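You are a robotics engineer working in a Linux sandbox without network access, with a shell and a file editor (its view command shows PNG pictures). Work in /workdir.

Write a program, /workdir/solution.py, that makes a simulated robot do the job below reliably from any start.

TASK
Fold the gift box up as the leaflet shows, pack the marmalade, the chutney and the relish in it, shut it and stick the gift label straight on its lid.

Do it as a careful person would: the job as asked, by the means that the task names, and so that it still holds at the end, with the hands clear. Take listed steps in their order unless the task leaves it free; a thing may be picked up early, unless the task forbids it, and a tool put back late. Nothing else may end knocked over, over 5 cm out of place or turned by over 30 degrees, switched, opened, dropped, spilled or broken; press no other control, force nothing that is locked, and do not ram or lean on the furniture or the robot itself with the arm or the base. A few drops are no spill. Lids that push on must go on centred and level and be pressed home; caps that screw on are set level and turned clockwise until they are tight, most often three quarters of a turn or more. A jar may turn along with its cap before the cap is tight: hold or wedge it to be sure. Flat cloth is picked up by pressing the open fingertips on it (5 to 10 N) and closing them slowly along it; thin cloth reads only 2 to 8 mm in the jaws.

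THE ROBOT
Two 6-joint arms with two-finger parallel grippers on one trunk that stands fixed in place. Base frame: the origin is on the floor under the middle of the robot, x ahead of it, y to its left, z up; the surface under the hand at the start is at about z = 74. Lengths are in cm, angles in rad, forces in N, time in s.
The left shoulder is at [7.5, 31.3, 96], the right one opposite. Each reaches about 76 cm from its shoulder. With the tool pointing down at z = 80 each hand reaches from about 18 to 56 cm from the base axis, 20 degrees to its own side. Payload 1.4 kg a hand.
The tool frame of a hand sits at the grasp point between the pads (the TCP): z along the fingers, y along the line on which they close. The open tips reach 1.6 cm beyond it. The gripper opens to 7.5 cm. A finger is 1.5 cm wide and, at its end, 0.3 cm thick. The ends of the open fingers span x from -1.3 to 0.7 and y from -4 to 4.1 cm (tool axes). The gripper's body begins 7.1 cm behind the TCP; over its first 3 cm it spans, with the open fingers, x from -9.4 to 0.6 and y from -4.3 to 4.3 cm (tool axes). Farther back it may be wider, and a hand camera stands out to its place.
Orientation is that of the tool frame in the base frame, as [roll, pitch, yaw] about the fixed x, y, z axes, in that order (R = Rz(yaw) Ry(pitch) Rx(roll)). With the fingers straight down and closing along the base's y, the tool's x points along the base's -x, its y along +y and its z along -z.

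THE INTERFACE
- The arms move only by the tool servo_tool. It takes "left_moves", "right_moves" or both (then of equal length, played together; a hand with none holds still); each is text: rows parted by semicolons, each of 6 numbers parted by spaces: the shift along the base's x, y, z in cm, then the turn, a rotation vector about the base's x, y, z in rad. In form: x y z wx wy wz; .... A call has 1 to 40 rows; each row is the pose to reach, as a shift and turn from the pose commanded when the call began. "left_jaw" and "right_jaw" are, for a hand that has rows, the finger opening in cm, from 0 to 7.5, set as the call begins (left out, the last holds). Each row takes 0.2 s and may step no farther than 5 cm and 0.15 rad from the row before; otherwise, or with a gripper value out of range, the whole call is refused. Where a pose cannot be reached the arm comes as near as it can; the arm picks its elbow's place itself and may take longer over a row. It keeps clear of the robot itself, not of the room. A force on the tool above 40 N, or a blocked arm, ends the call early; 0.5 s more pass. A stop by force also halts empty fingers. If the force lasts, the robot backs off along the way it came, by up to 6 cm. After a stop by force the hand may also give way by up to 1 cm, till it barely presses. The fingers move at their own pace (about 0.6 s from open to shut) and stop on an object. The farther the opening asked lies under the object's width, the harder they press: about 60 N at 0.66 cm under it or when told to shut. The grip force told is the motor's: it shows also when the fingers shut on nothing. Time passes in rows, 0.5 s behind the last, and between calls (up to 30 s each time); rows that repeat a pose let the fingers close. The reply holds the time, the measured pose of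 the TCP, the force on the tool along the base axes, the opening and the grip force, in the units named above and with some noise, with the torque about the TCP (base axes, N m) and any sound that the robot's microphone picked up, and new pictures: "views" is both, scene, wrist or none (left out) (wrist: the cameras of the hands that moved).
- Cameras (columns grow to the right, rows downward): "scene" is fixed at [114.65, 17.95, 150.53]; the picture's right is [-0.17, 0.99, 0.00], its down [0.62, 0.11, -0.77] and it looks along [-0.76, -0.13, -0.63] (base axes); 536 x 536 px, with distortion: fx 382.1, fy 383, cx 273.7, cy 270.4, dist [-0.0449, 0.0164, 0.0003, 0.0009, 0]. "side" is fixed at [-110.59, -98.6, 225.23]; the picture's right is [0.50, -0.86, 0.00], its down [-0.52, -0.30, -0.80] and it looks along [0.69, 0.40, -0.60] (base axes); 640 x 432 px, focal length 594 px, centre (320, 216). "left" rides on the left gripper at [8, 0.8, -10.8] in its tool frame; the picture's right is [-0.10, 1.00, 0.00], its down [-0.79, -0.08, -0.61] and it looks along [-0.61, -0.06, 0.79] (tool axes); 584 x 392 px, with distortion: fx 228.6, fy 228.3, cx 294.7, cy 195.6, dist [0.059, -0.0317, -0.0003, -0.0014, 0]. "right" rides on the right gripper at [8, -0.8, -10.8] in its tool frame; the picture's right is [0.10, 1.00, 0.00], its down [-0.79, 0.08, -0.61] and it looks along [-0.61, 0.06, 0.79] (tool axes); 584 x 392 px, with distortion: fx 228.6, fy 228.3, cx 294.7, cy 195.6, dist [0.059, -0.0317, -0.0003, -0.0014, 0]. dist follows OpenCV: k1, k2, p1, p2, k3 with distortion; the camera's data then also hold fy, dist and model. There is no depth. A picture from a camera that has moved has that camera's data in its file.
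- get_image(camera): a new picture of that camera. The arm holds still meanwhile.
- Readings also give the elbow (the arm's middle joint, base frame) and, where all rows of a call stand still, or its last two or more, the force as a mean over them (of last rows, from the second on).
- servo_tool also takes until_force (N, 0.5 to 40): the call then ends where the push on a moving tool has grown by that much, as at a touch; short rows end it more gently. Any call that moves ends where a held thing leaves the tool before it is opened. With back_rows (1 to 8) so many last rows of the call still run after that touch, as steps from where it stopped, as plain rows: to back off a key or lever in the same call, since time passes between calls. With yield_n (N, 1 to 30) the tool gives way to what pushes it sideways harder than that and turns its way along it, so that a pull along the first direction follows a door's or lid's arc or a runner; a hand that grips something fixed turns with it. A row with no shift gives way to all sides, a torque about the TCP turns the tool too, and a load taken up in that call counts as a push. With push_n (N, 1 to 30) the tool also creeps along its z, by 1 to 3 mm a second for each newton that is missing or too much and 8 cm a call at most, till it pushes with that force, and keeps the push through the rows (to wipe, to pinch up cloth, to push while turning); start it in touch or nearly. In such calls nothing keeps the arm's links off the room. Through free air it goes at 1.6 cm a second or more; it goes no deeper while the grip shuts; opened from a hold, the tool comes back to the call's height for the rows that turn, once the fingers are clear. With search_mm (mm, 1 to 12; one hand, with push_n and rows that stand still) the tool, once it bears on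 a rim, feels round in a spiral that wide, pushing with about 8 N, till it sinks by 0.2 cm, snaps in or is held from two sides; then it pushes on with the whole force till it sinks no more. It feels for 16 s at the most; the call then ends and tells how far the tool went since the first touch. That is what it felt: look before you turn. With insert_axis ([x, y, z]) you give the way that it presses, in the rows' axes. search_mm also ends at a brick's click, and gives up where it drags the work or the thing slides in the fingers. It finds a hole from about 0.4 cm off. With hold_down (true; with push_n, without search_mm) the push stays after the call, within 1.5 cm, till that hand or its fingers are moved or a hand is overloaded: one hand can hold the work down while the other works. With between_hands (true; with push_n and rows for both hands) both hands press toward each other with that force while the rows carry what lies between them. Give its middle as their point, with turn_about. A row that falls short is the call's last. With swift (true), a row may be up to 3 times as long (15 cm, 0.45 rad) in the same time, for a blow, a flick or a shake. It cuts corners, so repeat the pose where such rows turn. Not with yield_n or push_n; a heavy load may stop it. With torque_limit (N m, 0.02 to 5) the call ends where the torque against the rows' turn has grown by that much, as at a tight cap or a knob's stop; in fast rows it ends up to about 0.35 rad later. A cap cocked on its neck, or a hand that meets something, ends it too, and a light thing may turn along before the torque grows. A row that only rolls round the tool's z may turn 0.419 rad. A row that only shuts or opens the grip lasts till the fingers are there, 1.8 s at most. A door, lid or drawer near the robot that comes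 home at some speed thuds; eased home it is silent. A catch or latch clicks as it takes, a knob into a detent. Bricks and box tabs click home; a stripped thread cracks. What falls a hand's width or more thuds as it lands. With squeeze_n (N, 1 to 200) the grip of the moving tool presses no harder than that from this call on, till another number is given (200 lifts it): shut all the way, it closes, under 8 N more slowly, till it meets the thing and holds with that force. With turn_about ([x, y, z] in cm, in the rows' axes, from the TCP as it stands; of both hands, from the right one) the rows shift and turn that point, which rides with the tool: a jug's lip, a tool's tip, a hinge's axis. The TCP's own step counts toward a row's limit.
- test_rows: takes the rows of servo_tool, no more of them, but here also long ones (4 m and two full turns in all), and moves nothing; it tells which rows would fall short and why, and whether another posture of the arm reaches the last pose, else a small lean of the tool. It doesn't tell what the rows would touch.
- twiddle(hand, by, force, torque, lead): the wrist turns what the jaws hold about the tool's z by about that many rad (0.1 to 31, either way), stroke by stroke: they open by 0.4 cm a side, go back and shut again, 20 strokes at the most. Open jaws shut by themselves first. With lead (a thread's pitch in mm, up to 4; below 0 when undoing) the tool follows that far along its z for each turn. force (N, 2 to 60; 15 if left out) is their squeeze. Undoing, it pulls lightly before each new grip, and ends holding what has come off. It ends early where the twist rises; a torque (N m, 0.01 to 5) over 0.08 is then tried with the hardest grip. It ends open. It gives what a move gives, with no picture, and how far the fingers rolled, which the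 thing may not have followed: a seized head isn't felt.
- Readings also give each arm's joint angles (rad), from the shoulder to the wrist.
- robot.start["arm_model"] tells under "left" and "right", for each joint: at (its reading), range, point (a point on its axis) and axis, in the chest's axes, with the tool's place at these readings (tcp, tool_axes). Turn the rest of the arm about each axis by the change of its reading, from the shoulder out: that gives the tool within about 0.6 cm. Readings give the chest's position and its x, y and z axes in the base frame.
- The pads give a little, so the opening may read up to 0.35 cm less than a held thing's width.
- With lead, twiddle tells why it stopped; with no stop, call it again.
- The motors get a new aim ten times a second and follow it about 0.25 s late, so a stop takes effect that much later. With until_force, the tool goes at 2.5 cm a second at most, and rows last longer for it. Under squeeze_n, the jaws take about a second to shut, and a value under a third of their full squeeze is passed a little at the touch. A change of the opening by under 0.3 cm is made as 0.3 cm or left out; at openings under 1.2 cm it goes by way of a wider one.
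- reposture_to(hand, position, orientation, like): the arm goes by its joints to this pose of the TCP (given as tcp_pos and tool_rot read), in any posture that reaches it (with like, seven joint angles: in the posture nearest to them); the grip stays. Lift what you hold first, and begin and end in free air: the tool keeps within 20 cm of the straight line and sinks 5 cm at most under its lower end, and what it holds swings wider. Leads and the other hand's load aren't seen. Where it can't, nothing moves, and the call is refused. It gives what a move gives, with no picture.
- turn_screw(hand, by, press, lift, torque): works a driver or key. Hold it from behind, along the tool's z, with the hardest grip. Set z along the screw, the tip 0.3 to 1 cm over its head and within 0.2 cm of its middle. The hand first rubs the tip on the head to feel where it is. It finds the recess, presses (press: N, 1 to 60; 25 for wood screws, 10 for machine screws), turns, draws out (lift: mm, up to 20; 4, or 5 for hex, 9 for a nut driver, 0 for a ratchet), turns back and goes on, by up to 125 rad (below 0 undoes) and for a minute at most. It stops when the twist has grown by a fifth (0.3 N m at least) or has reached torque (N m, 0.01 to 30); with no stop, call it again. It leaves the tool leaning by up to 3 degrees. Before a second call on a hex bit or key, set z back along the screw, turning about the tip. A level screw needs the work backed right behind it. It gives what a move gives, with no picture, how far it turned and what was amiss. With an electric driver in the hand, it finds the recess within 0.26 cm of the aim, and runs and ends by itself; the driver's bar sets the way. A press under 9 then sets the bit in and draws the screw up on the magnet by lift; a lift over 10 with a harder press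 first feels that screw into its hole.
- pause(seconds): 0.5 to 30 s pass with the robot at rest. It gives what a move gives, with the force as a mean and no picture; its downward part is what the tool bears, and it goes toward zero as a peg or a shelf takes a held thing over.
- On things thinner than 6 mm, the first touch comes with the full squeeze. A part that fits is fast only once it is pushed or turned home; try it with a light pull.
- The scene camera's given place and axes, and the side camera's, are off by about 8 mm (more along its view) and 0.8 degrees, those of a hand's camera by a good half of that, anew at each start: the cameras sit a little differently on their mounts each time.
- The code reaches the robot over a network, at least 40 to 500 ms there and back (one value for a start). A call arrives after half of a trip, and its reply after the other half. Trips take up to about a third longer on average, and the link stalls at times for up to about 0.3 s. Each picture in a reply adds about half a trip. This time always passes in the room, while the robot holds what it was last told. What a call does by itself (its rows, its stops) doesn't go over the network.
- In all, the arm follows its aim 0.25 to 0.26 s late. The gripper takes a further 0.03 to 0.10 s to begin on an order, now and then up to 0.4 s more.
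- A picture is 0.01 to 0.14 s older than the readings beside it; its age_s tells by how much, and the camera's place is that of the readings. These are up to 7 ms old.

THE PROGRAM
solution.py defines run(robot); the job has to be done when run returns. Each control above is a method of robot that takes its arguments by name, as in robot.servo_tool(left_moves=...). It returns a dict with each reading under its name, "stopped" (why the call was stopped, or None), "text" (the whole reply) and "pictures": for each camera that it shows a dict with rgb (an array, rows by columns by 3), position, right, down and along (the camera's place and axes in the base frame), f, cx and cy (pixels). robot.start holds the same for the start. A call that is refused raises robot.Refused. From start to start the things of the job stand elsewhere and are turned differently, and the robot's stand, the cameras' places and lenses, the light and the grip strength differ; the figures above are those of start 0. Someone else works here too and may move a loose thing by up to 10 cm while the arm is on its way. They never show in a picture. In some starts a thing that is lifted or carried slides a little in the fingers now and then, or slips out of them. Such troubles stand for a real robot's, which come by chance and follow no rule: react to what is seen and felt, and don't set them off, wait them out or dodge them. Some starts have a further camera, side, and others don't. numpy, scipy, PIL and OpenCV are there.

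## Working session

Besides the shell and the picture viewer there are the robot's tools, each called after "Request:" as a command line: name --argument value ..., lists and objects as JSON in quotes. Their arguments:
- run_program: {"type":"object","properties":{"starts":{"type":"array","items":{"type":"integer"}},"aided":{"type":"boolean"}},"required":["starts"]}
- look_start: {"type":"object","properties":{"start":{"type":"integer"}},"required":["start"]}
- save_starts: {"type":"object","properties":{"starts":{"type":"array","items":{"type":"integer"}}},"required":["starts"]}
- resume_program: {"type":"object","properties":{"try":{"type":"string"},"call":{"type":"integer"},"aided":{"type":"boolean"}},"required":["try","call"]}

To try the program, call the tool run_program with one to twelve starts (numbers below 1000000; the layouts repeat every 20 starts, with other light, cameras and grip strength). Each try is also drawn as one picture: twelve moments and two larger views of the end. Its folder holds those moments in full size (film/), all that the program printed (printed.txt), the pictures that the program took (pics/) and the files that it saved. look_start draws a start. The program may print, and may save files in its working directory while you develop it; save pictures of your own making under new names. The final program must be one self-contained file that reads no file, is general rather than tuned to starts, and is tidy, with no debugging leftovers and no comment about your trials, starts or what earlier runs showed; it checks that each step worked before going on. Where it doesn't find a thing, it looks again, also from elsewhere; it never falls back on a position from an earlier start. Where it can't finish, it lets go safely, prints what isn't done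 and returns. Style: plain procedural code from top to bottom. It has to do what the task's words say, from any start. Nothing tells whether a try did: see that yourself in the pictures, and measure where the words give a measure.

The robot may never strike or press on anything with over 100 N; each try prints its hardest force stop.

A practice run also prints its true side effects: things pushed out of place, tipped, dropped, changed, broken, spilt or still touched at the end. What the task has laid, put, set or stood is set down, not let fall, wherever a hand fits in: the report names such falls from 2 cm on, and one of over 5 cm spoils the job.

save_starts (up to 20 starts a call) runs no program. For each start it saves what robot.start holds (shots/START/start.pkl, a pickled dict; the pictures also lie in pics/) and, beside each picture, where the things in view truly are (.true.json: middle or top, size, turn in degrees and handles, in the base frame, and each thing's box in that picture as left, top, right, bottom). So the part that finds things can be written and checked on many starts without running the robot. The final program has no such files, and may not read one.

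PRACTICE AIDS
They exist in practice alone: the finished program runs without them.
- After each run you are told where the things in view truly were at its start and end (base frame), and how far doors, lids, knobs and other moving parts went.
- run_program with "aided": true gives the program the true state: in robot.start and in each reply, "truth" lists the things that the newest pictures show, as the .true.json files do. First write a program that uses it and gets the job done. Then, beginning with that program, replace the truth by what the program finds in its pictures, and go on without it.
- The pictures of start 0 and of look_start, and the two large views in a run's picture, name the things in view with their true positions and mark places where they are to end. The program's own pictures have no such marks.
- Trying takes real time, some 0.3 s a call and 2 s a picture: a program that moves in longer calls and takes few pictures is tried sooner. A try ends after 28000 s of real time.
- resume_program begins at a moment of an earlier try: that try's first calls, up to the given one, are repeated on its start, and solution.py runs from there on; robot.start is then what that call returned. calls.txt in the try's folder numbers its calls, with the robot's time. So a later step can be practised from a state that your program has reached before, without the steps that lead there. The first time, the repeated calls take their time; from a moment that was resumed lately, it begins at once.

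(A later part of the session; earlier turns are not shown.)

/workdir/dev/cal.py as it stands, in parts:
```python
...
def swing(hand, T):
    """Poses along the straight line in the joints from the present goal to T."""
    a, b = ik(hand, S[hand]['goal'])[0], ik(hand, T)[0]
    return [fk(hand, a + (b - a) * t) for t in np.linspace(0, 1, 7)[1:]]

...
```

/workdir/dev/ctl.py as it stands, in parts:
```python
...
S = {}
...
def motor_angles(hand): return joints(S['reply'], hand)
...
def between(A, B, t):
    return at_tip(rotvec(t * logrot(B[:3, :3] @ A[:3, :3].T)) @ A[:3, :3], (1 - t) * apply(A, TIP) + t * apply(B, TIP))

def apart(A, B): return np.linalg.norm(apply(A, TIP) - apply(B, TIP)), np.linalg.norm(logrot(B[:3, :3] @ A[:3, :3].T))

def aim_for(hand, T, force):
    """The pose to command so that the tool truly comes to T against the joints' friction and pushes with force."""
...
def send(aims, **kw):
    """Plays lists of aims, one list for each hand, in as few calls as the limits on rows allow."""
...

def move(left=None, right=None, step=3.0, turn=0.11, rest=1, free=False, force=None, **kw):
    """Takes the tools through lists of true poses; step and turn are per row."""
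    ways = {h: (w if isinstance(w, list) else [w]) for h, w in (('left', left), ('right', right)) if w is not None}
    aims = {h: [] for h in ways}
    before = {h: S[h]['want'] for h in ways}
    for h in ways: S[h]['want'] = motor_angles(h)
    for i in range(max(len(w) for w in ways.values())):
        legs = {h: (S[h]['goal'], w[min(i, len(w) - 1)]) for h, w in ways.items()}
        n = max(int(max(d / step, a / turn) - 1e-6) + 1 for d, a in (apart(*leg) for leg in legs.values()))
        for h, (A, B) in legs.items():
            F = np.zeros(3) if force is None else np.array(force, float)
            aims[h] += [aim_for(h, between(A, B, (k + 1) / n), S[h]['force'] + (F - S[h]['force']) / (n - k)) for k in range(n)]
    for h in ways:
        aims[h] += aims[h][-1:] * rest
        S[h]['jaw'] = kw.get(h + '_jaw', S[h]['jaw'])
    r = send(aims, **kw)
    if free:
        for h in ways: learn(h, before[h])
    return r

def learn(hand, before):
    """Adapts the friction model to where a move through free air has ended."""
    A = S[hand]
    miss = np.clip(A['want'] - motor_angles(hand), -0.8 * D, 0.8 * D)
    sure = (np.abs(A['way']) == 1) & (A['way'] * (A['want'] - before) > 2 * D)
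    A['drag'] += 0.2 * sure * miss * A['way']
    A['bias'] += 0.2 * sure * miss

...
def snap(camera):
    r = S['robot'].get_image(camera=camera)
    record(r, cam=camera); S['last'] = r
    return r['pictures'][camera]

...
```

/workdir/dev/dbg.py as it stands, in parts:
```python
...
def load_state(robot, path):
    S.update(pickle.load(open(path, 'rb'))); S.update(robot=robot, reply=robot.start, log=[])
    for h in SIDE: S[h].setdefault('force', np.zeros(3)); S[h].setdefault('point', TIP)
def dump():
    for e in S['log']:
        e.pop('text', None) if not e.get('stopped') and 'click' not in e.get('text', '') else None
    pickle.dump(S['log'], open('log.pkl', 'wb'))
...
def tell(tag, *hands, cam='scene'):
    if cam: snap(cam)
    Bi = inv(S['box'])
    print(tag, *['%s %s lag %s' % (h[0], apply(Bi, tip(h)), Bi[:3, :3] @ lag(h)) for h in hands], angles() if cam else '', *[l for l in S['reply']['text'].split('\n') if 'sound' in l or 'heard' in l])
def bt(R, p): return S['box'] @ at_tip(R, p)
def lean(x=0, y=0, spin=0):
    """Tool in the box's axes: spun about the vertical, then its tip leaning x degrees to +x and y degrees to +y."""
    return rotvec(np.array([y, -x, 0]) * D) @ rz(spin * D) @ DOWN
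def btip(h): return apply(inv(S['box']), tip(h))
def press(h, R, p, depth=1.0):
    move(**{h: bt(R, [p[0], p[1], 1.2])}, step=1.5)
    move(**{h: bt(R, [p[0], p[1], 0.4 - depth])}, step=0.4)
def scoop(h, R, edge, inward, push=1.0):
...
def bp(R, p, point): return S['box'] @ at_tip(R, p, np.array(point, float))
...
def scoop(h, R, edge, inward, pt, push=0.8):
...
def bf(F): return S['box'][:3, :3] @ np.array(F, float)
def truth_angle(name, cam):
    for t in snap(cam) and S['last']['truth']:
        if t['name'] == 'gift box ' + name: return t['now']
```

```bash
cd /workdir; cat dev/vis.py dev/cal.py dev/dbg.py dev/e5.py dev/tools.py
```

```text
CARD = 0.28
HALF = [(-11.1, 0), (-11.4, .7), (-12.1, 1.0), (-12.1, 9.5), (-11.9, 9.5), (-11.78, 12.1), (-10.27, 14.67), (-6.5, 14.67), (-6.1, 14.25), (-5.77, 14.25),
        (-5.77, 16.33), (-5.39, 16.33), (-5.39, 17), (-5.09, 23.2), (5.09, 23.2), (5.39, 17), (5.39, 16.33), (5.77, 16.33), (5.77, 14.25), (6.1, 14.25), (6.5, 14.67), (10.27, 14.67),
        (11.78, 12.1), (11.9, 9.5), (12.13, 9.5), (12.4, 8.72), (12.85, 10.45), (13.9, 11.93), (15.4, 13.15), (17.1, 14.25), (20.42, 14.25), (22.4, 8.72), (23.13, 8.72),
        (23.13, 8.25), (26.9, 8.25), (27.9, 7.98), (28.63, 7.25), (28.9, 6.25), (28.9, 0)]
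OUTLINE = np.array(HALF + [(x, -y) for x, y in HALF[-2:0:-1]])

def edge_samples(poly, gap=0.6, least=1.2, trim=0.35):
    """Points along a polygon's longer edges, with outward normals and edge numbers."""
    P, N, I = [], [], []
    turn = np.sign(np.sum(poly[:, 0] * np.roll(poly[:, 1], -1) - poly[:, 1] * np.roll(poly[:, 0], -1)))
    for i, (a, b) in enumerate(zip(poly, np.roll(poly, -1, 0))):
        L = np.linalg.norm(b - a)
        if L < least: continue
        t = (b - a) / L
        for s in np.linspace(trim, L - trim, max(2, int(L / gap))):
            P.append(a + s * t); N.append(turn * np.array([t[1], -t[0]])); I.append(i)
    return np.array(P), np.array(N), np.array(I)

def redness(rgb):
    f = cv2.GaussianBlur(rgb.astype(np.float32), (0, 0), 0.6)
    return (f[..., 0] - f[..., 1]) / (f[..., 0] + f[..., 1] + 25), f

def sample(im, uv):
    uv = uv.astype(np.float32)
    return cv2.remap(im, uv[..., 0] - .5, uv[..., 1] - .5, cv2.INTER_LINEAR, borderMode=cv2.BORDER_REPLICATE)

def red_mask(rgb):
    red, f = redness(rgb)
    return (red > 0.36) & (f[..., 1] - f[..., 2] < 0.16 * (f[..., 0] - f[..., 2]) + 4)

def nudge(T, x): return T @ pose(rotvec(x[3:]), x[:3])

def blank_edges(p, C, reach):
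    """Where the flat blank's outline shows in a picture, for a camera at C in the blank's frame."""
    P, N, I = edge_samples(OUTLINE)
    keep = ~((np.abs(P[:, 1]) > 23) & (np.abs(np.abs(P[:, 0]) - 3) < 1.4))
    P, N, I = P[keep], N[keep], I[keep]
    facing = ((C[:2, 3] - P) * N).sum(1) > 0
    X = np.c_[P, np.where(facing, 0, CARD)]
    uv = project(p, C, X)
    t = project(p, C, X + 0.1 * np.c_[-N[:, 1], N[:, 0], 0 * facing]) - uv
    n = np.c_[t[:, 1], -t[:, 0]] / (np.linalg.norm(t, axis=1)[:, None] + 1e-9)
    n *= np.sign(((project(p, C, X + 0.1 * np.c_[N, 0 * facing]) - uv) * n).sum(1))[:, None]
    red, f = redness(p['rgb'])
    s = np.arange(-reach - 4, reach + 4.01, 0.5)
    line = uv[:, None] + s[None, :, None] * n[:, None]
    r, g = sample(red, line), sample(f[..., 1], line)
    k = np.arange(8, len(s) - 8)
    inner, outer = (r[:, k - 6] + r[:, k - 8]) / 2, (r[:, k + 6] + r[:, k + 8]) / 2
    score = (r[:, k - 2] - r[:, k + 2]) * (inner > 0.36) * (outer < 0.3) * (g[:, k + 6] > g[:, k - 6] + 20) * (outer > 0.02) * (1 - 0.3 * np.abs(s[k]) / reach)
    best = k[score.argmax(1)]
    rows = np.arange(len(P))[:, None]
    w = sample((p['rgb'][..., 1].astype(np.float32) / 255) ** 2.2, line)[rows, best[:, None] + np.arange(-6, 7)]
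    lo, hi = w[:, :2].mean(1), w[:, -2:].mean(1)
    frac = np.clip((w - lo[:, None]) / (hi - lo + 1e-6)[:, None], -0.3, 1.3)
    at = s[best] + 0.5 * (6.8 - frac.sum(1))
    found = uv + at[:, None] * n
    h, wd = red.shape
    ok = (score.max(1) > 0.08) & (found > 5).all(1) & (found < [wd - 5, h - 5]).all(1) & (apply(inv(C), X)[:, 2] > 3)
    return X[ok], found[ok], n[ok], I[ok], N[ok]

def fit_camera(p, C, reaches=(16, 10, 5, 3, 2)):
    for reach in reaches:
        X, uv, n, I, N = blank_edges(p, C, reach)
        if len(X) < 25: return None
        def miss(x): return np.r_[((project(p, nudge(C, x), X) - uv) * n).sum(1), x[:3] / 3, x[3:] / 0.15]
        sol = least_squares(miss, np.zeros(6), loss='cauchy', f_scale=reach / 4)
        C = nudge(C, sol.x)
    return C, (X, uv, n, I, N), sol.fun[:-6]

def coarse_blank(views, yaws=np.arange(-75, 76, 3), xr=(5, 80), yr=(-65, 55), s=2):
    """Best match of the outline to the red seen on the table in (picture, camera pose) pairs."""
    xs, ys = np.arange(xr[0] - 32, xr[1] + 32, 1 / s), np.arange(yr[0] - 32, yr[1] + 32, 1 / s)
    X, Y = np.meshgrid(xs, ys, indexing='ij')
    pts = np.c_[X.ravel(), Y.ravel(), np.full(X.size, 74.2)]
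    vote = np.zeros(X.shape, np.float32)
    for p, C in views:
        uv = project(p, C, pts).reshape(X.shape + (2,))
        h, w = p['rgb'].shape[:2]
        c = apply(inv(C), pts).reshape(X.shape + (3,))
        seen = (uv > 0).all(2) & (uv < [w, h]).all(2) & (c[..., 2] > 0.55 * np.hypot(c[..., 0], c[..., 1]))
        red, f = redness(p['rgb'])
        m = red_mask(p['rgb'])
        v = np.where(m, 1.0, np.where((red > 0.03) & (f[..., 1] > 70), -1.0, -0.1)).astype(np.float32)
        vote += sample(v, uv) * seen
    best = (-1e9,)
    for yaw in yaws:
        o = OUTLINE @ rz(yaw * D)[:2, :2].T
        t = np.zeros((64 * s + 1,) * 2, np.uint8)
        cv2.fillPoly(t, [np.round((o[:, ::-1] + 32) * s * 16).astype(np.int32)], 1, shift=4)
        t = (t - 0.5 * (cv2.dilate(t, np.ones((3 * s + 1,) * 2, np.uint8)) - t)).astype(np.float32)
        m = cv2.matchTemplate(vote, t, cv2.TM_CCORR)
        i, j = np.unravel_index(m.argmax(), m.shape)
        if m[i, j] > best[0]: best = (m[i, j], pose(rz(yaw * D), [xs[i] + 32, ys[j] + 32, 74]))
    return best[1], best[0] / s / s
def view_pose(hand, eye, target, roll):
    """Tool pose whose camera, at eye, sees target above the fingers, with the last joint near roll."""
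    d = unit(np.asarray(target, float) - eye)
    m = unit([-0.36, 0, 0.93])
    Rt = np.array([np.cross([0, 1, 0], m), [0, 1, 0], m]).T
    best = (0.5, None)
    for a in np.arange(-180, 180, 12) * D:
        x = unit(np.cross(np.cross(d, [np.cos(a), np.sin(a), 0]), d))
        R = np.array([x, np.cross(d, x), d]).T @ Rt.T
        T = pose(R, eye - R @ [8, 0, -10.8])
        q, margin = ik(hand, T)
        if margin > 0.12 and abs(q[5] - roll) < best[0]: best = (abs(q[5] - roll), T)
    return best[1]

def pose_weight(p, C, edges):
    X, uv, n = edges[:3]
    def miss(C): return ((project(p, C, X) - uv) * n).sum(1)
    J = np.array([(miss(nudge(C, e * 1e-4)) - miss(C)) / 1e-4 for e in np.eye(6)]).T
    cov = np.linalg.inv(J.T @ J + 1e-6 * np.eye(6)) * 0.6 ** 2 + np.diag([0.04 ** 2] * 3 + [0.0015 ** 2] * 3)
    return np.linalg.cholesky(np.linalg.inv(cov)).T

def sight_blank(p, C, guess, spread=8):
    """The camera's pose in the frame of the flat blank, which lies near guess."""
    yaw = logrot(guess[:3, :3])[2] / D
    B, area = coarse_blank([(p, C)], yaw + np.arange(-12, 13, 2), guess[0, 3] + np.array([-spread, spread]), guess[1, 3] + np.array([-spread, spread]))
    fit = fit_camera(p, inv(B) @ C)
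    if fit is None or len(fit[2]) < 70 or np.percentile(np.abs(fit[2]), 80) > 0.7: return None
    return fit[0], pose_weight(p, *fit[:2])

def solve_arms(sights, guess):
    """Joint offsets, camera mounts and the blank's pose from the hand cameras' sights of the blank."""
    hands = list(SIDE)
    loads = [gravity(h, q) for h, q, C, W in sights]
    def unpack(x):
        return guess @ pose(rz(x[2]), [x[0], x[1], 0]), {h: (x[3 + 13 * i:9 + 13 * i], nudge(S[h]['mount0'], x[9 + 13 * i:15 + 13 * i]), FLEX * (1 + x[15 + 13 * i])) for i, h in enumerate(hands)}
    def miss(x):
        B, arms = unpack(x)
        out = []
        for (h, q, C, W), load in zip(sights, loads):
            offset, mount, flex = arms[h]
            d = inv(B @ C) @ fk(h, q + offset + flex * load) @ mount
            out.append(W @ np.r_[d[:3, 3], logrot(d[:3, :3])])
        return np.r_[np.concatenate(out), x[3:] / np.tile(np.r_[[1.5 * D] * 3, [3 * D] * 3, .3, .3, .6, [0.35 * D] * 3, 0.4], 2)]
    sol = least_squares(miss, np.zeros(29), loss='soft_l1')
    B, arms = unpack(sol.x)
    for h in hands:
        S[h]['offset'], S[h]['mount'], S[h]['flex'] = arms[h]
        S[h]['goal'] = fk(h, S[h]['want'] + bend(h, S[h]['want']))
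    print('calibration', np.sqrt(np.mean(sol.fun ** 2)), len(sights), B[:2, 3], logrot(B[:3, :3])[2] / D, sol.x[3:9] / D, sol.x[9:12], sol.x[16:22] / D, sol.x[22:25], sol.x[[15, 28]])
    return B

def swing(hand, T):
    """Poses along the straight line in the joints from the present goal to T."""
    a, b = ik(hand, S[hand]['goal'])[0], ik(hand, T)[0]
    return [fk(hand, a + (b - a) * t) for t in np.linspace(0, 1, 7)[1:]]

def parked(hand): return pose(tool(0), [30, 36 * SIDE[hand], 98])

def calibrate():
    p = S['robot'].start['pictures']['scene']
    B, area = coarse_blank([(p, cam_pose(p))])
    sights = []
    for h in SIDE:
        S[h]['mount0'] = S[h]['mount']
        anchor(h, pose(tool(0), S[h]['goal'][:3, 3] + [0, 0, 1]))
    move(left=swing('left', parked('left')), right=swing('right', parked('right')), free=True, left_jaw=0, right_jaw=0)
    target = apply(B, [4, 0, 0])
    for h in SIDE:
        s = SIDE[h]
        for dx, dy, z, roll in [(0, 22, 100, -1.2), (-6, 12, 108, -0.6), (6, 8, 102, 0.3), (-8, 16, 98, 0.6), (-4, 4, 104, 1.5), (4, 18, 104, 1.2), (8, 24, 96, -1.6)]:
            for more in (0, 4, 8, 12):
                eye = np.array([max(target[0] + dx - more / 2, 24), target[1] + s * (dy + more), z])
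                T = view_pose(h, eye, target, roll)
                if T is not None: break
            if T is None: continue
            p = move(**{h: swing(h, T)}, free=True, views='wrist')['pictures'][h]
            got = sight_blank(p, camera(h), B)
            if got: sights.append((h, motor_angles(h), *got))
        move(**{h: swing(h, parked(h))}, free=True)
    S['box'] = solve_arms(sights, B)
import pickle, os
def save_state(name):
    pickle.dump({k: v for k, v in S.items() if k not in ('robot', 'log', 'last', 'reply')}, open(name + '.pkl', 'wb')); print('STATE', name, 'call', len(S['log']))
def load_state(robot, path):
    S.update(pickle.load(open(path, 'rb'))); S.update(robot=robot, reply=robot.start, log=[])
    for h in SIDE: S[h].setdefault('force', np.zeros(3)); S[h].setdefault('point', TIP)
def dump():
    for e in S['log']:
        e.pop('text', None) if not e.get('stopped') and 'click' not in e.get('text', '') else None
    pickle.dump(S['log'], open('log.pkl', 'wb'))
SHORT = {'front wall': 'F', 'back wall': 'B', 'lid': 'lid', 'tuck flap': 'tuck'}
def angles(r=None):
    r = r or S.get('last') or S['reply']; out = []
    for t in r.get('truth', []):
        n = t['name'].replace('gift box ', '')
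        if 'now' in t and abs(t['now']) > 0.5: out.append('%s=%.0f' % (SHORT.get(n, ''.join(w[0] for w in n.split())), t['now']))
        if n == 'gift box':
            T = inv(S['box']) @ pose(rz((t['yaw'] + 90) * D), t['centre']); out.append('box(%.1f %.1f %.1f %.0f t%s)' % (*T[:3, 3], logrot(T[:3, :3])[2] / D, t['tilt']))
    return ' '.join(sorted(out))
def tell(tag, *hands, cam='scene'):
    if cam: snap(cam)
    Bi = inv(S['box'])
    print(tag, *['%s %s lag %s' % (h[0], apply(Bi, tip(h)), Bi[:3, :3] @ lag(h)) for h in hands], angles() if cam else '', *[l for l in S['reply']['text'].split('\n') if 'sound' in l or 'heard' in l])
def bt(R, p): return S['box'] @ at_tip(R, p)
def lean(x=0, y=0, spin=0):
    """Tool in the box's axes: spun about the vertical, then its tip leaning x degrees to +x and y degrees to +y."""
    return rotvec(np.array([y, -x, 0]) * D) @ rz(spin * D) @ DOWN
def btip(h): return apply(inv(S['box']), tip(h))
def press(h, R, p, depth=1.0):
    move(**{h: bt(R, [p[0], p[1], 1.2])}, step=1.5)
    move(**{h: bt(R, [p[0], p[1], 0.4 - depth])}, step=0.4)
def scoop(h, R, edge, inward, push=1.0):
    edge, inward = np.array(edge, float), np.array(inward, float)
    p = edge - 0.7 * inward
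    move(**{h: bt(R, [*p, 1.2])}, step=1.5)
    move(**{h: bt(R, [*p, -0.2])}, step=0.3)
    z0 = btip(h)[2]; z = z0 - 0.05
    for k in range(6):
        move(**{h: [bt(R, [*p, z]), bt(R, [*(edge + push * inward), z])] if k == 0 else bt(R, [*(edge + push * inward), z])}, step=0.3)
        t = btip(h); d = (t[:2] - edge) @ inward
        print('scoop z0 %.2f z %.2f d %.2f' % (z0, t[2], d))
        if d > -0.3: return z0
        z += 0.08
def bp(R, p, point): return S['box'] @ at_tip(R, p, np.array(point, float))
def bpos(h, point): return apply(inv(S['box']) @ where(h), point)
def scoop(h, R, edge, inward, pt, push=0.8):
    edge, inward = np.array(edge, float), np.array(inward, float)
    p = edge - 0.7 * inward
    move(**{h: bp(R, [*p, 1.2], pt)}, step=1.5)
    move(**{h: bp(R, [*p, -0.2], pt)}, step=0.3)
    z0 = bpos(h, pt)[2]; z = z0 - 0.15
    for k in range(6):
        move(**{h: [bp(R, [*p, z], pt), bp(R, [*(edge + push * inward), z], pt)] if k == 0 else bp(R, [*(edge + push * inward), z], pt)}, step=0.3)
        t = bpos(h, pt); d = (t[:2] - edge) @ inward
        print('scoop z0 %.2f z %.2f d %.2f' % (z0, t[2], d))
        if d > -0.25: return z0
        z += 0.08

def bf(F): return S['box'][:3, :3] @ np.array(F, float)
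def truth_angle(name, cam):
    for t in snap(cam) and S['last']['truth']:
        if t['name'] == 'gift box ' + name: return t['now']
def run(robot):
    load_state(robot, '/workdir/runs/006_start6/cal.pkl')
    out = []
    try:
        for P in ([(lean(10, -15, 0), [3, 12, 8]), (lean(15, 0, 90), [-12, -8, 6])], [(lean(0, 0, 0), [-8, 26, 10]), (lean(35, 20, 0), [6, -10, 8])]):
            move(left=swing('left', bt(*P[0])), right=swing('right', bt(*P[1])))
            q0 = {h: S[h]['want'].copy() for h in SIDE}; res = []
            seq = [-3, 0] + list(np.arange(.3, 1.6, .3)) + list(np.arange(1.2, -3.1, -.3)) + list(np.arange(-2.7, 1, .3)) + [.9, .9, .9]
            for d in seq:
                r = send({h: [fk(h, q0[h] + d * D * np.array([.5, 1, -1, 1, 1, 1]))] * 2 for h in SIDE})
                res.append(np.r_[d, [(ik(h, read_pose(r, h))[0] - q0[h]) / D for h in SIDE][0], (motor_angles('right') - q0['right']) / D, (motor_angles('left') - q0['left']) / D])
            for d in (8, 0, -8, 0):
                for n in (1, 8):
                    r = send({h: [fk(h, q0[h] + (d * t + (1 - t) * res[-1][0]) * D * np.array([.5, .5, -1, 1, 1, 1])) for t in list(np.linspace(0, 1, n + 1)[1:]) + [1]] for h in SIDE})
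                    res.append(np.r_[d, np.zeros(6), (motor_angles('right') - q0['right']) / D, (motor_angles('left') - q0['left']) / D]); break
            out.append((q0, np.array(res)))
        pickle.dump(out, open('hyst.pkl', 'wb'))
        print([S[h][k] / D for h in SIDE for k in ('drag', 'bias')])
    finally:
        dump()
import json, glob, pickle, sys
import numpy as np, cv2
from PIL import Image
sys.path.insert(0,'/workdir/dev')
from kin import *
from mont import mont
def truth(i):
    T={}
    for f in glob.glob(f'/workdir/shots/{i}/pics/*.true.json'):
        for t in json.load(open(f))['things']: T[t['name']]=t
    return T
def box_truth(T):
    if isinstance(T,list): T={t['name']:t for t in T}
    b=T['gift box']; return pose(rz((b['yaw']+90)*D),[b['centre'][0],b['centre'][1],74.0])
def start(i): return pickle.load(open(f'/workdir/shots/{i}/start.pkl','rb'))
def log(run): return pickle.load(open(glob.glob(f'/workdir/runs/{run}*/log.pkl')[0],'rb'))
def rectify(p,C,z=0.3,s=24,xr=(-15,32),yr=(-26,26)):
    xs=np.arange(xr[1],xr[0],-1/s); ys=np.arange(yr[1],yr[0],-1/s)
    X,Y=np.meshgrid(xs,ys,indexing='ij')
    uv=project(p,C,np.c_[X.ravel(),Y.ravel(),np.full(X.size,z)]).astype(np.float32).reshape(X.shape+(2,))
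    return cv2.remap(p['rgb'],uv[...,0]-.5,uv[...,1]-.5,cv2.INTER_CUBIC)
exec(open('/workdir/dev/vis.py').read())
def scene_cam(i):
    s=start(i);p=s['pictures']['scene'];B=box_truth(truth(i))
    B0,sc=coarse_blank([(p,cam_pose(p))])
    C,E,res=fit_camera(p,inv(B0)@cam_pose(p),(6,4,3,2))
    return s,p,B@C
def wire(im,p,C,pts,k=1,col=(0,255,0),closed=True):
    pts=np.array(pts,float)
    if closed: pts=np.r_[pts,pts[:1]]
    P=np.concatenate([np.linspace(a,b,8) for a,b in zip(pts,pts[1:])])
    uv=project(p,C,P)*k-.5
    cv2.polylines(im,[np.round(uv*16).astype(np.int32)],False,col,1,cv2.LINE_AA,4)
def cuboid(im,p,C,lo,hi,T=np.eye(4),k=1,col=(0,255,0)):
    for z in (lo[2],hi[2]): wire(im,p,C,apply(T,[[lo[0],lo[1],z],[hi[0],lo[1],z],[hi[0],hi[1],z],[lo[0],hi[1],z]]),k,col)
    for x in (lo[0],hi[0]):
        for y in (lo[1],hi[1]): wire(im,p,C,apply(T,[[x,y,lo[2]],[x,y,hi[2]]]),k,col,False)
def big(p,k): return cv2.resize(p['rgb'],None,fx=k,fy=k,interpolation=cv2.INTER_CUBIC)
def tri(obs):
    A=np.zeros((3,3));b=np.zeros(3)
    for p,C,uv in obs:
        d=unit(rays(p,C,np.array(uv,float))[0]);P=np.eye(3)-np.outer(d,d);A+=P;b+=P@C[:3,3]
    return np.linalg.solve(A,b)
```

```bash
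cd /workdir; cat runs/012_start6/printed.txt; python3 -c "
import pickle,numpy as np
np.set_printoptions(precision=2,suppress=True,linewidth=200)
o=pickle.load(open('runs/012_start6/hyst.pkl','rb'))
q0,a=o[0]
print({h:q0[h]*57.3 for h in q0})
w=np.array([.5,1,-1,1,1,1])
for r in a[:39]:
    print('%5.1f'%r[0], r[7:13]/w-r[0], r[13:19]/w-r[0])
"
```

```text
[array([0.35, 1.1 , 1.04, 1.03, 1.14, 1.11]), array([-0.01, -0.11, -0.27,  0.08, -0.28, -0.1 ]), array([0.36, 1.16, 1.  , 0.93, 0.96, 0.93]), array([-0.02, -0.12, -0.22,  0.1 , -0.18, -0.08])]
{'left': array([22.05, 38.49, 87.98, 41.13, 80.41, 23.79]), 'right': array([ 51.41,  16.26, 128.64,  24.68,  99.18, -42.76])}
 -3.0 [0.81 1.12 0.65 0.9  0.83 0.66] [0.95 1.64 0.67 0.95 1.1  0.92]
  0.0 [-1.16 -1.13 -0.97 -0.96 -1.08 -1.02] [-0.56 -1.19 -1.12 -1.25 -0.59 -0.87]
  0.3 [-1.12 -0.86 -0.99 -0.8  -0.86 -0.86] [-0.86 -1.09 -1.02 -0.92 -0.6  -0.77]
  0.6 [-0.84 -1.16 -1.29 -0.98 -0.76 -0.76] [-0.93 -1.39 -1.32 -1.1  -0.79 -0.9 ]
  0.9 [-0.92 -1.17 -1.24 -1.05 -0.95 -0.78] [-0.77 -1.12 -0.65 -0.6  -0.63 -1.09]
  1.2 [-0.99 -0.84 -0.85 -0.67 -0.96 -0.73] [-1.07 -1.01 -0.83 -0.73 -0.81 -0.99]
  1.5 [-0.94 -1.09 -1.15 -0.85 -0.97 -0.75] [-0.8  -1.2  -0.9  -0.92 -0.6  -0.71]
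  1.2 [-0.64 -0.79 -0.85 -0.55 -0.67 -0.45] [-0.5  -0.9  -0.6  -0.44 -0.3  -0.47]
  0.9 [-0.34 -0.49 -0.55 -0.25 -0.37 -0.26] [-0.43 -0.6  -0.42 -0.2  -0.11 -0.17]
  0.6 [-0.16 -0.24 -0.25 -0.07 -0.07  0.04] [ 0.1  -0.3  -0.12  0.1   0.19  0.13]
  0.3 [-0.09  0.06  0.05  0.23  0.23  0.34] [-0.06  0.    0.18  0.4   0.49  0.43]
 -0.0 [-0.02  0.36  0.35  0.53  0.53  0.64] [0.24 0.19 0.37 0.58 0.79 0.73]
 -0.3 [0.28 0.66 0.42 0.55 0.65 0.42] [0.43 0.49 0.78 1.   0.92 0.69]
 -0.6 [0.58 0.96 0.72 0.85 0.95 0.72] [0.73 0.79 0.68 0.9  0.82 0.81]
 -0.9 [0.88 1.14 0.62 0.75 0.74 0.85] [1.03 1.09 0.98 1.2  1.12 0.6 ]
 -1.2 [0.96 1.33 0.51 0.64 0.92 0.98] [0.87 1.39 0.36 0.7  1.01 0.9 ]
 -1.5 [1.14 1.51 0.76 0.83 0.82 0.94] [1.17 1.63 0.38 0.65 1.2  0.8 ]
 -1.8 [0.41 1.24 0.71 0.84 0.44 0.66] [0.9  1.7  0.56 0.78 0.93 0.98]
 -2.1 [0.71 1.42 0.61 0.74 0.74 0.68] [0.85 1.88 0.86 1.08 0.88 0.71]
 -2.4 [1.01 1.67 0.91 0.93 0.92 0.86] [1.15 1.78 0.99 1.27 1.01 1.01]
 -2.7 [0.28 1.45 0.93 1.   0.53 0.65] [0.99 2.03 1.06 1.39 0.91 0.79]
 -3.0 [0.58 1.47 0.82 1.01 0.72 0.43] [1.06 1.7  0.79 0.89 1.1  0.98]
 -2.7 [0.28 1.05 0.52 0.71 0.42 0.13] [0.76 1.4  0.49 0.59 0.8  0.68]
 -2.4 [ 0.21  0.75  0.22  0.41  0.12 -0.17] [0.46 1.1  0.25 0.35 0.5  0.38]
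 -2.1 [-0.09  0.45 -0.08  0.11 -0.18 -0.35] [ 0.16  0.8  -0.05  0.05  0.31  0.19]
 -1.8 [-0.39  0.15 -0.38 -0.19 -0.48 -0.65] [ 0.09  0.61 -0.35 -0.25  0.01 -0.11]
 -1.5 [-0.46 -0.03 -0.68 -0.49 -0.67 -0.95] [-0.21  0.31 -0.65 -0.55 -0.29 -0.41]
 -1.2 [-0.65 -0.33 -0.98 -0.79 -0.85 -0.74] [-0.05  0.01 -0.95 -0.74 -0.48 -0.71]
 -0.9 [-0.95 -0.63 -1.28 -1.09 -1.15 -1.04] [-0.35 -0.29 -1.25 -1.15 -0.78 -0.78]
 -0.6 [-1.02 -0.93 -1.06 -0.76 -0.99 -0.82] [-0.65 -0.59 -0.92 -0.82 -0.79 -0.9 ]
 -0.3 [-1.09 -1.23 -1.36 -1.06 -0.95 -0.95] [-0.95 -0.89 -1.22 -1.12 -0.69 -0.8 ]
 -0.0 [-0.82 -0.96 -1.14 -1.07 -0.68 -0.85] [-1.13 -1.19 -1.12 -0.91 -0.82 -0.99]
  0.3 [-0.89 -1.03 -1.04 -0.86 -0.98 -0.86] [-0.98 -1.37 -1.31 -1.15 -0.77 -0.72]
  0.6 [-0.39 -0.93 -1.17 -0.98 -0.59 -0.65] [-1.28 -1.22 -1.15 -0.93 -1.01 -1.02]
  0.9 [-0.69 -1.17 -1.07 -0.77 -0.89 -0.83] [-1.   -1.4  -1.45 -1.23 -0.8  -0.8 ]
  0.9 [-0.69 -1.17 -1.07 -0.77 -0.89 -0.83] [-1.   -1.4  -1.34 -1.12 -0.8  -0.8 ]
  0.9 [-0.69 -1.17 -1.07 -0.77 -0.89 -0.83] [-1.   -1.4  -1.34 -1.12 -0.8  -0.8 ]
  0.9 [-0.69 -1.17 -1.07 -0.77 -0.89 -0.83] [-1.   -1.4  -1.34 -1.12 -0.8  -0.8 ]
  8.0 [-0.45 -5.35 -0.95 -1.16 -1.29 -1.06] [-0.08 -5.29 -0.93 -1.34 -1.2  -1.2 ]
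```

View /workdir/start0/pics/000_scene.png

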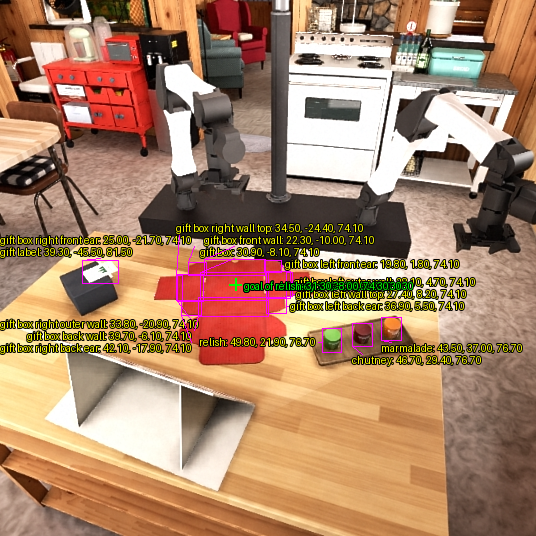

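```bash
cd /workdir
python3 - <<'E'
s=open('dev/ctl.py').read()
a=s.index('def move('); b=s.index('def learn(')
s=s[:a]+'''def move(left=None, right=None, step=3.0, turn=0.11, rest=1, free=False, **kw):
    """Takes the tools through lists of true poses, or of pairs of a pose and a push; step and turn are per row."""
    ways = {h: [w if isinstance(w, tuple) else (w, np.zeros(3)) for w in (way if isinstance(way, list) else [way])] for h, way in (('left', left), ('right', right)) if way is not None}
    aims = {h: [] for h in ways}
    before = {h: S[h]['want'] for h in ways}
    for h in ways: S[h]['want'] = motor_angles(h)
    for i in range(max(len(w) for w in ways.values())):
        legs = {h: (S[h]['goal'], S[h]['force'], *w[min(i, len(w) - 1)]) for h, w in ways.items()}
        n = max(int(max(apart(A, B)[0] / step, apart(A, B)[1] / turn, np.linalg.norm(G - F) / 3) - 1e-6) + 1 for A, F, B, G in legs.values())
        for h, (A, F, B, G) in legs.items():
            aims[h] += [aim_for(h, between(A, B, t), F + t * (G - F)) for t in np.arange(1, n + 1) / n]
    for h in ways:
        aims[h] += aims[h][-1:] * rest
        S[h]['jaw'] = kw.get(h + '_jaw', S[h]['jaw'])
    r = send(aims, **kw)
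    if free:
        for h in ways: learn(h, before[h])
    return r

'''+s[b:]
open('dev/ctl.py','w').write(s)
s=open('dev/dbg.py').read()
a=s.index('def press('); b=s.index('def bp(')
s=s[:a]+s[b:]
a=s.index('def scoop('); b=s.index('def bf(')
s=s[:a]+s[b:]
s+='''def press(h, R, p, N=12):
    move(**{h: bt(R, [p[0], p[1], 1.5])}, step=1.5)
    move(**{h: [bt(R, [p[0], p[1], 0.5]), (bt(R, [p[0], p[1], 0.45]), bf([0, 0, -N]))]}, step=0.4)
def wf(h): return S['box'][:3, :3].T @ np.array(S['reply'][h + '_wrist_force'])
'''
open('dev/dbg.py','w').write(s)
E
cat > dev/e6.py <<'E'
def run(robot):
    load_state(robot, '/workdir/runs/006_start6/cal.pkl')
    try:
        RL = lean(-10, -25, 0)
        move(left=swing('left', bt(RL, [0, 3, 8])))
        press('left', RL, [0, 3], 15); tell('hold', 'left')
        for ln, sp, N in ((10, 90, 4), (0, 90, 4)):
            R = lean(ln, 0, sp); y = -4
            move(right=swing('right', bt(R, [-13.2, y, 5])))
            move(right=bt(R, [-13.2, y, 1.2]), step=1)
            move(right=[bt(R, [-13.2, y, .3]), (bt(R, [-13.2, y, .3]), bf([0, 0, -N]))], step=.3); print('land', btip('right'), wf('right'))
            z = btip('right')[2]
            for F in (0, 2, 4, 6, 8):
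                move(right=(bt(R, [-12.2, y, z]), bf([F, 0, -N])), step=.3); print(F, btip('right'), wf('right'), btip('left'))
                if btip('right')[0] > -12.6: break
            tell('at edge', 'right', cam='left')
            for dz in (0, .4, .8, 1.4, 2):
                move(right=(bt(R, [-12.1 + dz * .2, y, z + dz]), bf([4, 0, 0])), step=.3); tell(dz, 'right')
            snap('left')
            move(right=bt(R, [-14, y, 2]), step=1); tell('off', 'right')
            if truth_angle('front wall', 'scene') > 4: break
    finally:
        dump()
E
./mk dev/e6.py
```

```text
(no output)
```

Request:
resume_program --try "runs/006_start6" --call 17 --aided true

```text
start 6: the program ran to its end; ended at 118 s after 49 calls; force stops 0; side effects: jam box is still touched; picture: runs/013_start6/film.png
truly, at the start (base frame, cm): gift box middle [41.3, -3.1, 74.1], turned -89.0 degrees; marmalade middle [39.5, 31.5, 76.7], turned -92.0 degrees; gift box inside top [41.7, -3.0, 74.3], turned -89.0 degrees; chutney middle [47.7, 32.5, 76.7], turned -83.0 degrees; relish middle [55.8, 33.5, 76.7], turned -74.0 degrees; gift label middle [53.3, -37.6, 81.5], turned -80.0 degrees; gift box left inner wall middle [40.9, 17.1, 74.1], turned to 0.0 degrees (shut 90.0, open 0.0); gift box left wall top middle [41.0, 13.6, 74.1], turned to 0.0 degrees (shut 90.0, open 0.0); gift box left front ear middle [32.3, 8.7, 74.1], turned to -0.0 degrees (shut 90.0, open 0.0); gift box left outer wall middle [41.0, 10.0, 74.1], turned to -0.0 degrees (shut 90.0, open 0.0); label feeder middle [57.3, -36.9, 77.7], turned -80.0 degrees; jar tray middle [47.7, 32.5, 74.6], turned -83.0 degrees; gift box right inner wall middle [41.8, -23.3, 74.1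], turned to 0.0 degrees (shut 90.0, open 0.0); gift box left back ear middle [49.8, 9.1, 74.1], turned to 0.0 degrees (shut 90.0, open 0.0); gift box right wall top middle [41.7, -19.7, 74.1], turned to 0.0 degrees (shut 90.0, open 0.0); gift box front wall middle [32.4, -3.3, 74.1], turned to 0.0 degrees (shut 90.0, open 0.0)
truly, at the end (base frame, cm): gift box middle [41.5, -3.0, 74.1], turned -88.0 degrees; marmalade middle [39.5, 31.5, 76.7], turned -92.0 degrees; gift box inside top [41.9, -3.0, 74.3], turned -88.0 degrees; chutney middle [47.7, 32.5, 76.7], turned -83.0 degrees; relish middle [55.8, 33.5, 76.7], turned -74.0 degrees; gift label middle [53.3, -37.6, 81.5], turned -80.0 degrees; gift box front wall middle [32.6, -3.3, 74.1], turned to 0.0 degrees (shut 90.0, open 0.0); gift box left outer wall middle [41.1, 10.1, 74.2], turned to 0.0 degrees (shut 90.0, open 0.0); gift box back wall middle [50.4, -2.8, 74.2], turned to 0.0 degrees (shut 90.0, open 0.0); gift box right front ear middle [33.1, -15.3, 74.2], turned to 0.0 degrees (shut 90.0, open 0.0); gift box left front ear middle [32.4, 8.7, 74.2], turned to 0.0 degrees (shut 90.0, open 0.0); gift box left back ear middle [49.9, 9.2, 74.2], turned to 0.0 degrees (shut 90.0, open 0.0); gift box left wall top middle [41.0, 13.6, 74.2], turned to -0.0 degrees (shut 90.0, open 0.0); gift box left inner wall middle [40.9, 17.2, 74.2], turned to -0.0 degrees (shut 90.0, open 0.0); gift box right outer wall middle [41.9, -16.1, 74.2], turned to 0.0 degrees (shut 90.0, open 0.0); gift box lid middle [59.1, -2.5, 74.2], turned to -0.0 degrees (shut 90.0, open 0.0)
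truly, parts that move: gift box left inner wall turns from 90 (shut) to 0 (open) degrees: 0 at the start, 0 to 0 on the way, -0 at the end; gift box left wall top turns from 90 (shut) to 0 (open) degrees: 0 at the start, 0 to 0 on the way, -0 at the end; gift box left front ear turns from 90 (shut) to 0 (open) degrees: -0 at the start, -0 to -0 on the way, 0 at the end; gift box left outer wall turns from 90 (shut) to 0 (open) degrees: -0 at the start, -0 to -0 on the way, 0 at the end; gift box right inner wall turns from 90 (shut) to 0 (open) degrees: 0 at the start, 0 to 0 on the way, 0 at the end; gift box left back ear turns from 90 (shut) to 0 (open) degrees: 0 at the start, 0 to 0 on the way, 0 at the end; gift box right wall top turns from 90 (shut) to 0 (open) degrees: 0 at the start, 0 to 0 on the way, -0 at the end; gift box front wall turns from 90 (shut) to 0 (open) degrees: 0 at the start, 0 to 7.4 on the way, 0 at the end
hold l [-0.15  3.22  0.36] lag [-0.15  0.22 -0.09] box(-0.2 1.1 0.1 2 t0)
land [-13.41  -4.09   0.33] [-0.32  1.5   8.5 ]
0 [-13.27  -4.24   0.35] [-5.68 -2.16  6.9 ] [-0.15  3.21  0.27]
2 [-13.16  -4.24   0.39] [-7.46 -3.58  8.5 ] [-0.15  3.21  0.27]
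4 [-13.09  -4.22   0.39] [-6.22  1.53  7.8 ] [-0.15  3.21  0.27]
6 [-13.03  -4.32   0.39] [-7.03  2.72  9.5 ] [-0.15  3.21  0.27]
8 [-11.82  -4.07   0.44] [-7.6   0.01  6.9 ] [-0.15  3.17  0.29]
at edge r [-11.82  -4.07   0.44] lag [ 0.38 -0.07  0.11] box(-0.1 1.2 0.1 3 t0)
0 r [-11.96  -4.06   0.41] lag [ 0.14 -0.06  0.08] box(-0.1 1.2 0.1 3 t0)
0.4 r [-11.85  -4.05   0.61] lag [ 0.17 -0.05 -0.13] F=1 box(-0.1 1.2 0.1 3 t0)
0.8 r [-11.83  -4.03   0.92] lag [ 0.11 -0.03 -0.22] F=3 box(-0.1 1.2 0.1 3 t0)
1.4 r [-10.06  -3.02   2.43] lag [1.76 0.98 0.69] F=1 box(-0.1 1.2 0.1 3 t0)
2 r [-9.92 -2.84  2.78] lag [1.78 1.16 0.45] F=1 box(-0.1 1.2 0.1 3 t0)
off r [-13.61  -3.96   1.87] lag [ 0.39  0.04 -0.13] F=1 box(-0.1 1.2 0.1 3 t0)
land [-13.29  -4.14   0.27] [-0.9   0.39  7.8 ]
0 [-13.2   -4.13   0.26] [-6.09 -1.27  4.9 ] [-0.1   3.23  0.31]
2 [-13.11  -4.15   0.29] [-8.96 -3.3   4.9 ] [-0.1   3.23  0.31]
4 [-12.79  -4.22   0.29] [-7.86 -3.99  7.1 ] [-0.1   3.23  0.31]
6 [-12.49  -4.15   0.38] [-5.61  1.24  6.  ] [-0.1   3.23  0.31]
at edge r [-12.49  -4.15   0.38] lag [-0.29 -0.15  0.11] F=1 box(-0.1 1.2 0.1 3 t0)
0 r [-12.52  -4.13   0.37] lag [-0.42 -0.13  0.1 ] F=1 box(-0.1 1.2 0.1 3 t0)
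0.4 r [-11.8   -4.18   0.54] lag [ 0.22 -0.18 -0.12] F=1 box(0.0 1.2 0.1 3 t0)
0.8 r [-11.81  -4.18   0.79] lag [ 0.13 -0.18 -0.28] F=4 box(0.0 1.2 0.1 3 t0)
1.4 r [-11.69  -4.15   1.21] lag [ 0.13 -0.15 -0.46] F=7 box(0.0 1.2 0.1 3 t0)
2 r [-9.64 -3.1   2.92] lag [2.06 0.9  0.65] box(0.0 1.2 0.1 3 t0)
off r [-14.2   -3.87   1.92] lag [-0.2   0.13 -0.08] box(0.0 1.2 0.1 3 t0)
```

```bash
cd /workdir; cat > dev/e6.py <<'E'
def run(robot):
    load_state(robot, '/workdir/runs/006_start6/cal.pkl')
    try:
        RL = lean(-25, -25, 0)
        move(left=swing('left', bt(RL, [3, 3, 8])))
        press('left', RL, [3, 3], 18); tell('hold', 'left')
        y = -4
        def arc(th, r=6.47, off=0): return [-5.65 - r * np.cos(th * D) - off * np.sin(th * D), y, .3 + r * np.sin(th * D) - off * np.cos(th * D)]
        for ln, sp, N in ((10, 90, 3), (3, 90, 3), (20, 90, 3)):
            R = lean(ln, 0, sp)
            move(right=swing('right', bt(R, [-12.9, y, 5])))
            move(right=bt(R, [-12.9, y, 1.2]), step=1)
            move(right=[bt(R, [-12.9, y, .3]), (bt(R, [-12.9, y, .3]), bf([0, 0, -N]))], step=.3); print('land', btip('right'), wf('right'))
            z = btip('right')[2]
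            move(right=(bt(R, [-12.2, y, z]), bf([9, 0, -N])), step=.3); print(btip('right'), wf('right'), btip('left'))
            move(right=[(bt(R, arc(th)), bf([F, 0, Z])) for th, F, Z in ((0, 9, 0), (8, 9, 1.5), (16, 8, 1))], step=.5); tell(16, 'right')
            move(right=[(bt(R, arc(th)), bf([F, 0, Z])) for th, F, Z in ((24, 6, 0), (32, 4, 0))], step=.5); tell(32, 'right')
            snap('left')
            a = truth_angle('front wall', 'scene')
            move(right=bt(R, [-15, y, 2]), step=1); tell('off', 'right')
            if a > 8: break
        R = lean(30, 0, 90)
        for th in (20, 30, 45, 60, 75, 90, 100, 110, 120, 130):
            a = truth_angle('front wall', 'scene')
            if th < a + 5: continue
            move(right=[bt(R, arc(t, 5, .6)) for t in np.linspace(max(a - 12, 6), th, 6)] + [(bt(R, arc(th, 5, .5)), bf([2 * np.sin(th * D), 0, 2 * np.cos(th * D)]))], step=.7); tell(th, 'right')
            move(right=[bt(R, arc(t, 5, .6)) for t in np.linspace(th, max(th - 55, 6), 5)], step=1.5); tell('  off')
        robot.pause(seconds=10); tell('10 s'); robot.pause(seconds=30); tell('40 s')
    finally:
        dump()
E
./mk dev/e6.py
```

```text
(no output)
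```

Request:
resume_program --try "runs/006_start6" --call 17 --aided true

```text
start 6: the program ran to its end; ended at 221 s after 94 calls; force stops 0; side effects: jam box is still touched; picture: runs/014_start6/film.png
truly, at the start (base frame, cm): gift box middle [41.3, -3.1, 74.1], turned -89.0 degrees; marmalade middle [39.5, 31.5, 76.7], turned -92.0 degrees; gift box inside top [41.7, -3.0, 74.3], turned -89.0 degrees; chutney middle [47.7, 32.5, 76.7], turned -83.0 degrees; relish middle [55.8, 33.5, 76.7], turned -74.0 degrees; gift label middle [53.3, -37.6, 81.5], turned -80.0 degrees; gift box left inner wall middle [40.9, 17.1, 74.1], turned to 0.0 degrees (shut 90.0, open 0.0); gift box left wall top middle [41.0, 13.6, 74.1], turned to 0.0 degrees (shut 90.0, open 0.0); gift box left front ear middle [32.3, 8.7, 74.1], turned to -0.0 degrees (shut 90.0, open 0.0); gift box left outer wall middle [41.0, 10.0, 74.1], turned to -0.0 degrees (shut 90.0, open 0.0); label feeder middle [57.3, -36.9, 77.7], turned -80.0 degrees; jar tray middle [47.7, 32.5, 74.6], turned -83.0 degrees; gift box right inner wall middle [41.8, -23.3, 74.1], turned to 0.0 degrees (shut 90.0, open 0.0); gift box left back ear middle [49.8, 9.1, 74.1], turned to 0.0 degrees (shut 90.0, open 0.0); gift box right wall top middle [41.7, -19.7, 74.1], turned to 0.0 degrees (shut 90.0, open 0.0); gift box front wall middle [32.4, -3.3, 74.1], turned to 0.0 degrees (shut 90.0, open 0.0)
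truly, at the end (base frame, cm): gift box middle [42.2, -3.0, 74.1], turned -86.0 degrees; marmalade middle [39.5, 31.5, 76.7], turned -92.0 degrees; gift box inside top [42.6, -3.0, 74.3], turned -86.0 degrees; chutney middle [47.7, 32.5, 76.7], turned -83.0 degrees; relish middle [55.8, 33.5, 76.7], turned -74.0 degrees; gift label middle [53.3, -37.6, 81.5], turned -80.0 degrees; gift box front wall middle [33.3, -3.7, 74.2], turned to -0.0 degrees (shut 90.0, open 0.0); gift box back wall middle [51.1, -2.3, 74.2], turned to 0.0 degrees (shut 90.0, open 0.0); gift box left outer wall middle [41.1, 10.0, 74.2], turned to 0.0 degrees (shut 90.0, open 0.0); gift box left back ear middle [50.0, 9.6, 74.2], turned to 0.0 degrees (shut 90.0, open 0.0); gift box right front ear middle [34.4, -15.7, 74.2], turned to 0.0 degrees (shut 90.0, open 0.0); gift box left wall top middle [40.9, 13.6, 74.2], turned to -0.0 degrees (shut 90.0, open 0.0); gift box left front ear middle [32.5, 8.3, 74.2], turned to 0.0 degrees (shut 90.0, open 0.0); gift box right outer wall middle [43.2, -16.1, 74.2], turned to 0.1 degrees (shut 90.0, open 0.0); gift box left inner wall middle [40.6, 17.1, 74.2], turned to -0.0 degrees (shut 90.0, open 0.0); gift box lid middle [59.8, -1.7, 74.2], turned to -0.0 degrees (shut 90.0, open 0.0)
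truly, parts that move: gift box left inner wall turns from 90 (shut) to 0 (open) degrees: 0 at the start, 0 to 0 on the way, -0 at the end; gift box left wall top turns from 90 (shut) to 0 (open) degrees: 0 at the start, 0 to 0 on the way, -0 at the end; gift box left front ear turns from 90 (shut) to 0 (open) degrees: -0 at the start, -0 to -0 on the way, 0 at the end; gift box left outer wall turns from 90 (shut) to 0 (open) degrees: -0 at the start, -0 to -0 on the way, 0 at the end; gift box right inner wall turns from 90 (shut) to 0 (open) degrees: 0 at the start, 0 to 0 on the way, 0 at the end; gift box left back ear turns from 90 (shut) to 0 (open) degrees: 0 at the start, 0 to 0.1 on the way, 0 at the end; gift box right wall top turns from 90 (shut) to 0 (open) degrees: 0 at the start, 0 to 0 on the way, -0 at the end; gift box front wall turns from 90 (shut) to 0 (open) degrees: 0 at the start, 0 to 0 on the way, -0 at the end
4 0.99 0.37]
!! out of reach left [45.14 -0.6  75.8 ] [0.45 1.59 0.24 1.54 0.99 0.37]
!! out of reach left [45.14 -0.6  75.79] [0.45 1.59 0.24 1.54 0.99 0.37]
!! out of reach left [45.14 -0.6  75.78] [0.45 1.59 0.24 1.54 0.99 0.37]
!! out of reach left [45.14 -0.6  75.77] [0.45 1.59 0.24 1.54 0.99 0.37]
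!! out of reach left [45.14 -0.6  75.76] [0.45 1.59 0.24 1.54 0.99 0.37]
!! out of reach left [45.14 -0.6  75.75] [0.45 1.59 0.24 1.54 0.99 0.37]
hold l [1.19 4.04 0.71] lag [-1.81  1.04  0.26] box(-0.2 1.1 0.1 2 t0)
land [-13.1   -4.2    0.38] [-0.8  -0.01  7.  ]
[-11.81  -4.08   0.46] [-11.65  -4.43   3.4 ] [1.19 4.04 0.68]
16 r [-7.28 -2.2   3.78] lag [4.59 1.8  1.69] box(0.3 1.1 0.1 4 t0)
32 r [-8.82 -3.14  4.47] lag [2.32 0.86 0.74] box(0.3 1.1 0.1 4 t0)
off r [-14.68  -4.4    2.09] lag [ 0.32 -0.4   0.09] box(0.3 1.1 0.1 4 t0)
land [-13.1   -4.11   0.26] [-1.4   0.28  6.9 ]
[-11.28  -4.08   0.37] [-12.74  -4.94   4.1 ] [1.43 4.05 0.69]
16 r [-7.14 -2.23  3.83] lag [4.73 1.77 1.74] box(0.7 1.2 0.1 5 t0)
32 r [-8.68 -3.11  4.18] lag [2.46 0.89 0.45] box(0.7 1.2 0.1 5 t0)
off r [-15.06  -4.27   1.9 ] lag [-0.06 -0.27 -0.1 ] box(0.7 1.2 0.1 5 t0)
land [-13.09  -4.19   0.41] [0.3 0.  8.1]
[-8.88 -2.77  1.69] [-2.75 -4.53  2.  ] [1.64 4.06 0.72]
16 r [-7.78 -2.27  4.22] lag [4.09 1.73 2.14] box(0.7 1.2 0.1 5 t0)
32 r [-9.06 -3.15  4.68] lag [2.08 0.85 0.95] box(0.7 1.2 0.1 5 t0)
off r [-14.8   -4.37   2.07] lag [ 0.2  -0.37  0.07] box(0.7 1.2 0.1 5 t0)
20 r [-10.03  -3.64   2.19] lag [0.49 0.36 0.65] box(0.7 1.2 0.1 5 t0)
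  off box(0.7 1.2 0.1 5 t0)
30 r [-9.68 -3.32  2.88] lag [0.55 0.68 0.52] box(0.7 1.2 0.1 5 t0)
  off box(0.7 1.2 0.1 5 t0)
45 r [-8.93 -3.26  3.95] lag [0.61 0.74 0.47] box(0.7 1.2 0.1 5 t0)
  off box(0.7 1.2 0.1 5 t0)
60 r [-7.99 -3.38  4.88] lag [0.59 0.62 0.5 ] box(0.7 1.2 0.1 5 t0)
  off box(0.7 1.2 0.1 5 t0)
75 r [-6.9  -3.63  5.24] lag [0.53 0.37 0.24] box(0.7 1.2 0.1 5 t0)
  off box(0.7 1.2 0.1 5 t0)
90 r [-5.63 -3.58  5.63] lag [0.52 0.42 0.33] box(0.7 1.2 0.1 5 t0)
  off box(0.7 1.2 0.1 5 t0)
100 r [-4.96 -3.74  5.5 ] lag [0.31 0.26 0.19] box(0.7 1.2 0.1 5 t0)
  off box(0.7 1.2 0.1 5 t0)
110 r [-3.91 -3.67  5.43] lag [0.5  0.33 0.26] box(0.7 1.2 0.1 5 t0)
  off box(0.7 1.2 0.1 5 t0)
120 r [-3.1  -3.75  5.11] lag [0.48 0.25 0.23] box(0.7 1.2 0.1 5 t0)
  off box(0.7 1.2 0.1 5 t0)
130 r [-2.5  -3.78  4.44] lag [ 0.31  0.22 -0.01] box(0.7 1.2 0.1 5 t0)
  off box(0.7 1.2 0.1 5 t0)
10 s box(0.7 1.2 0.1 5 t0)
40 s box(0.7 1.2 0.1 5 t0)
```

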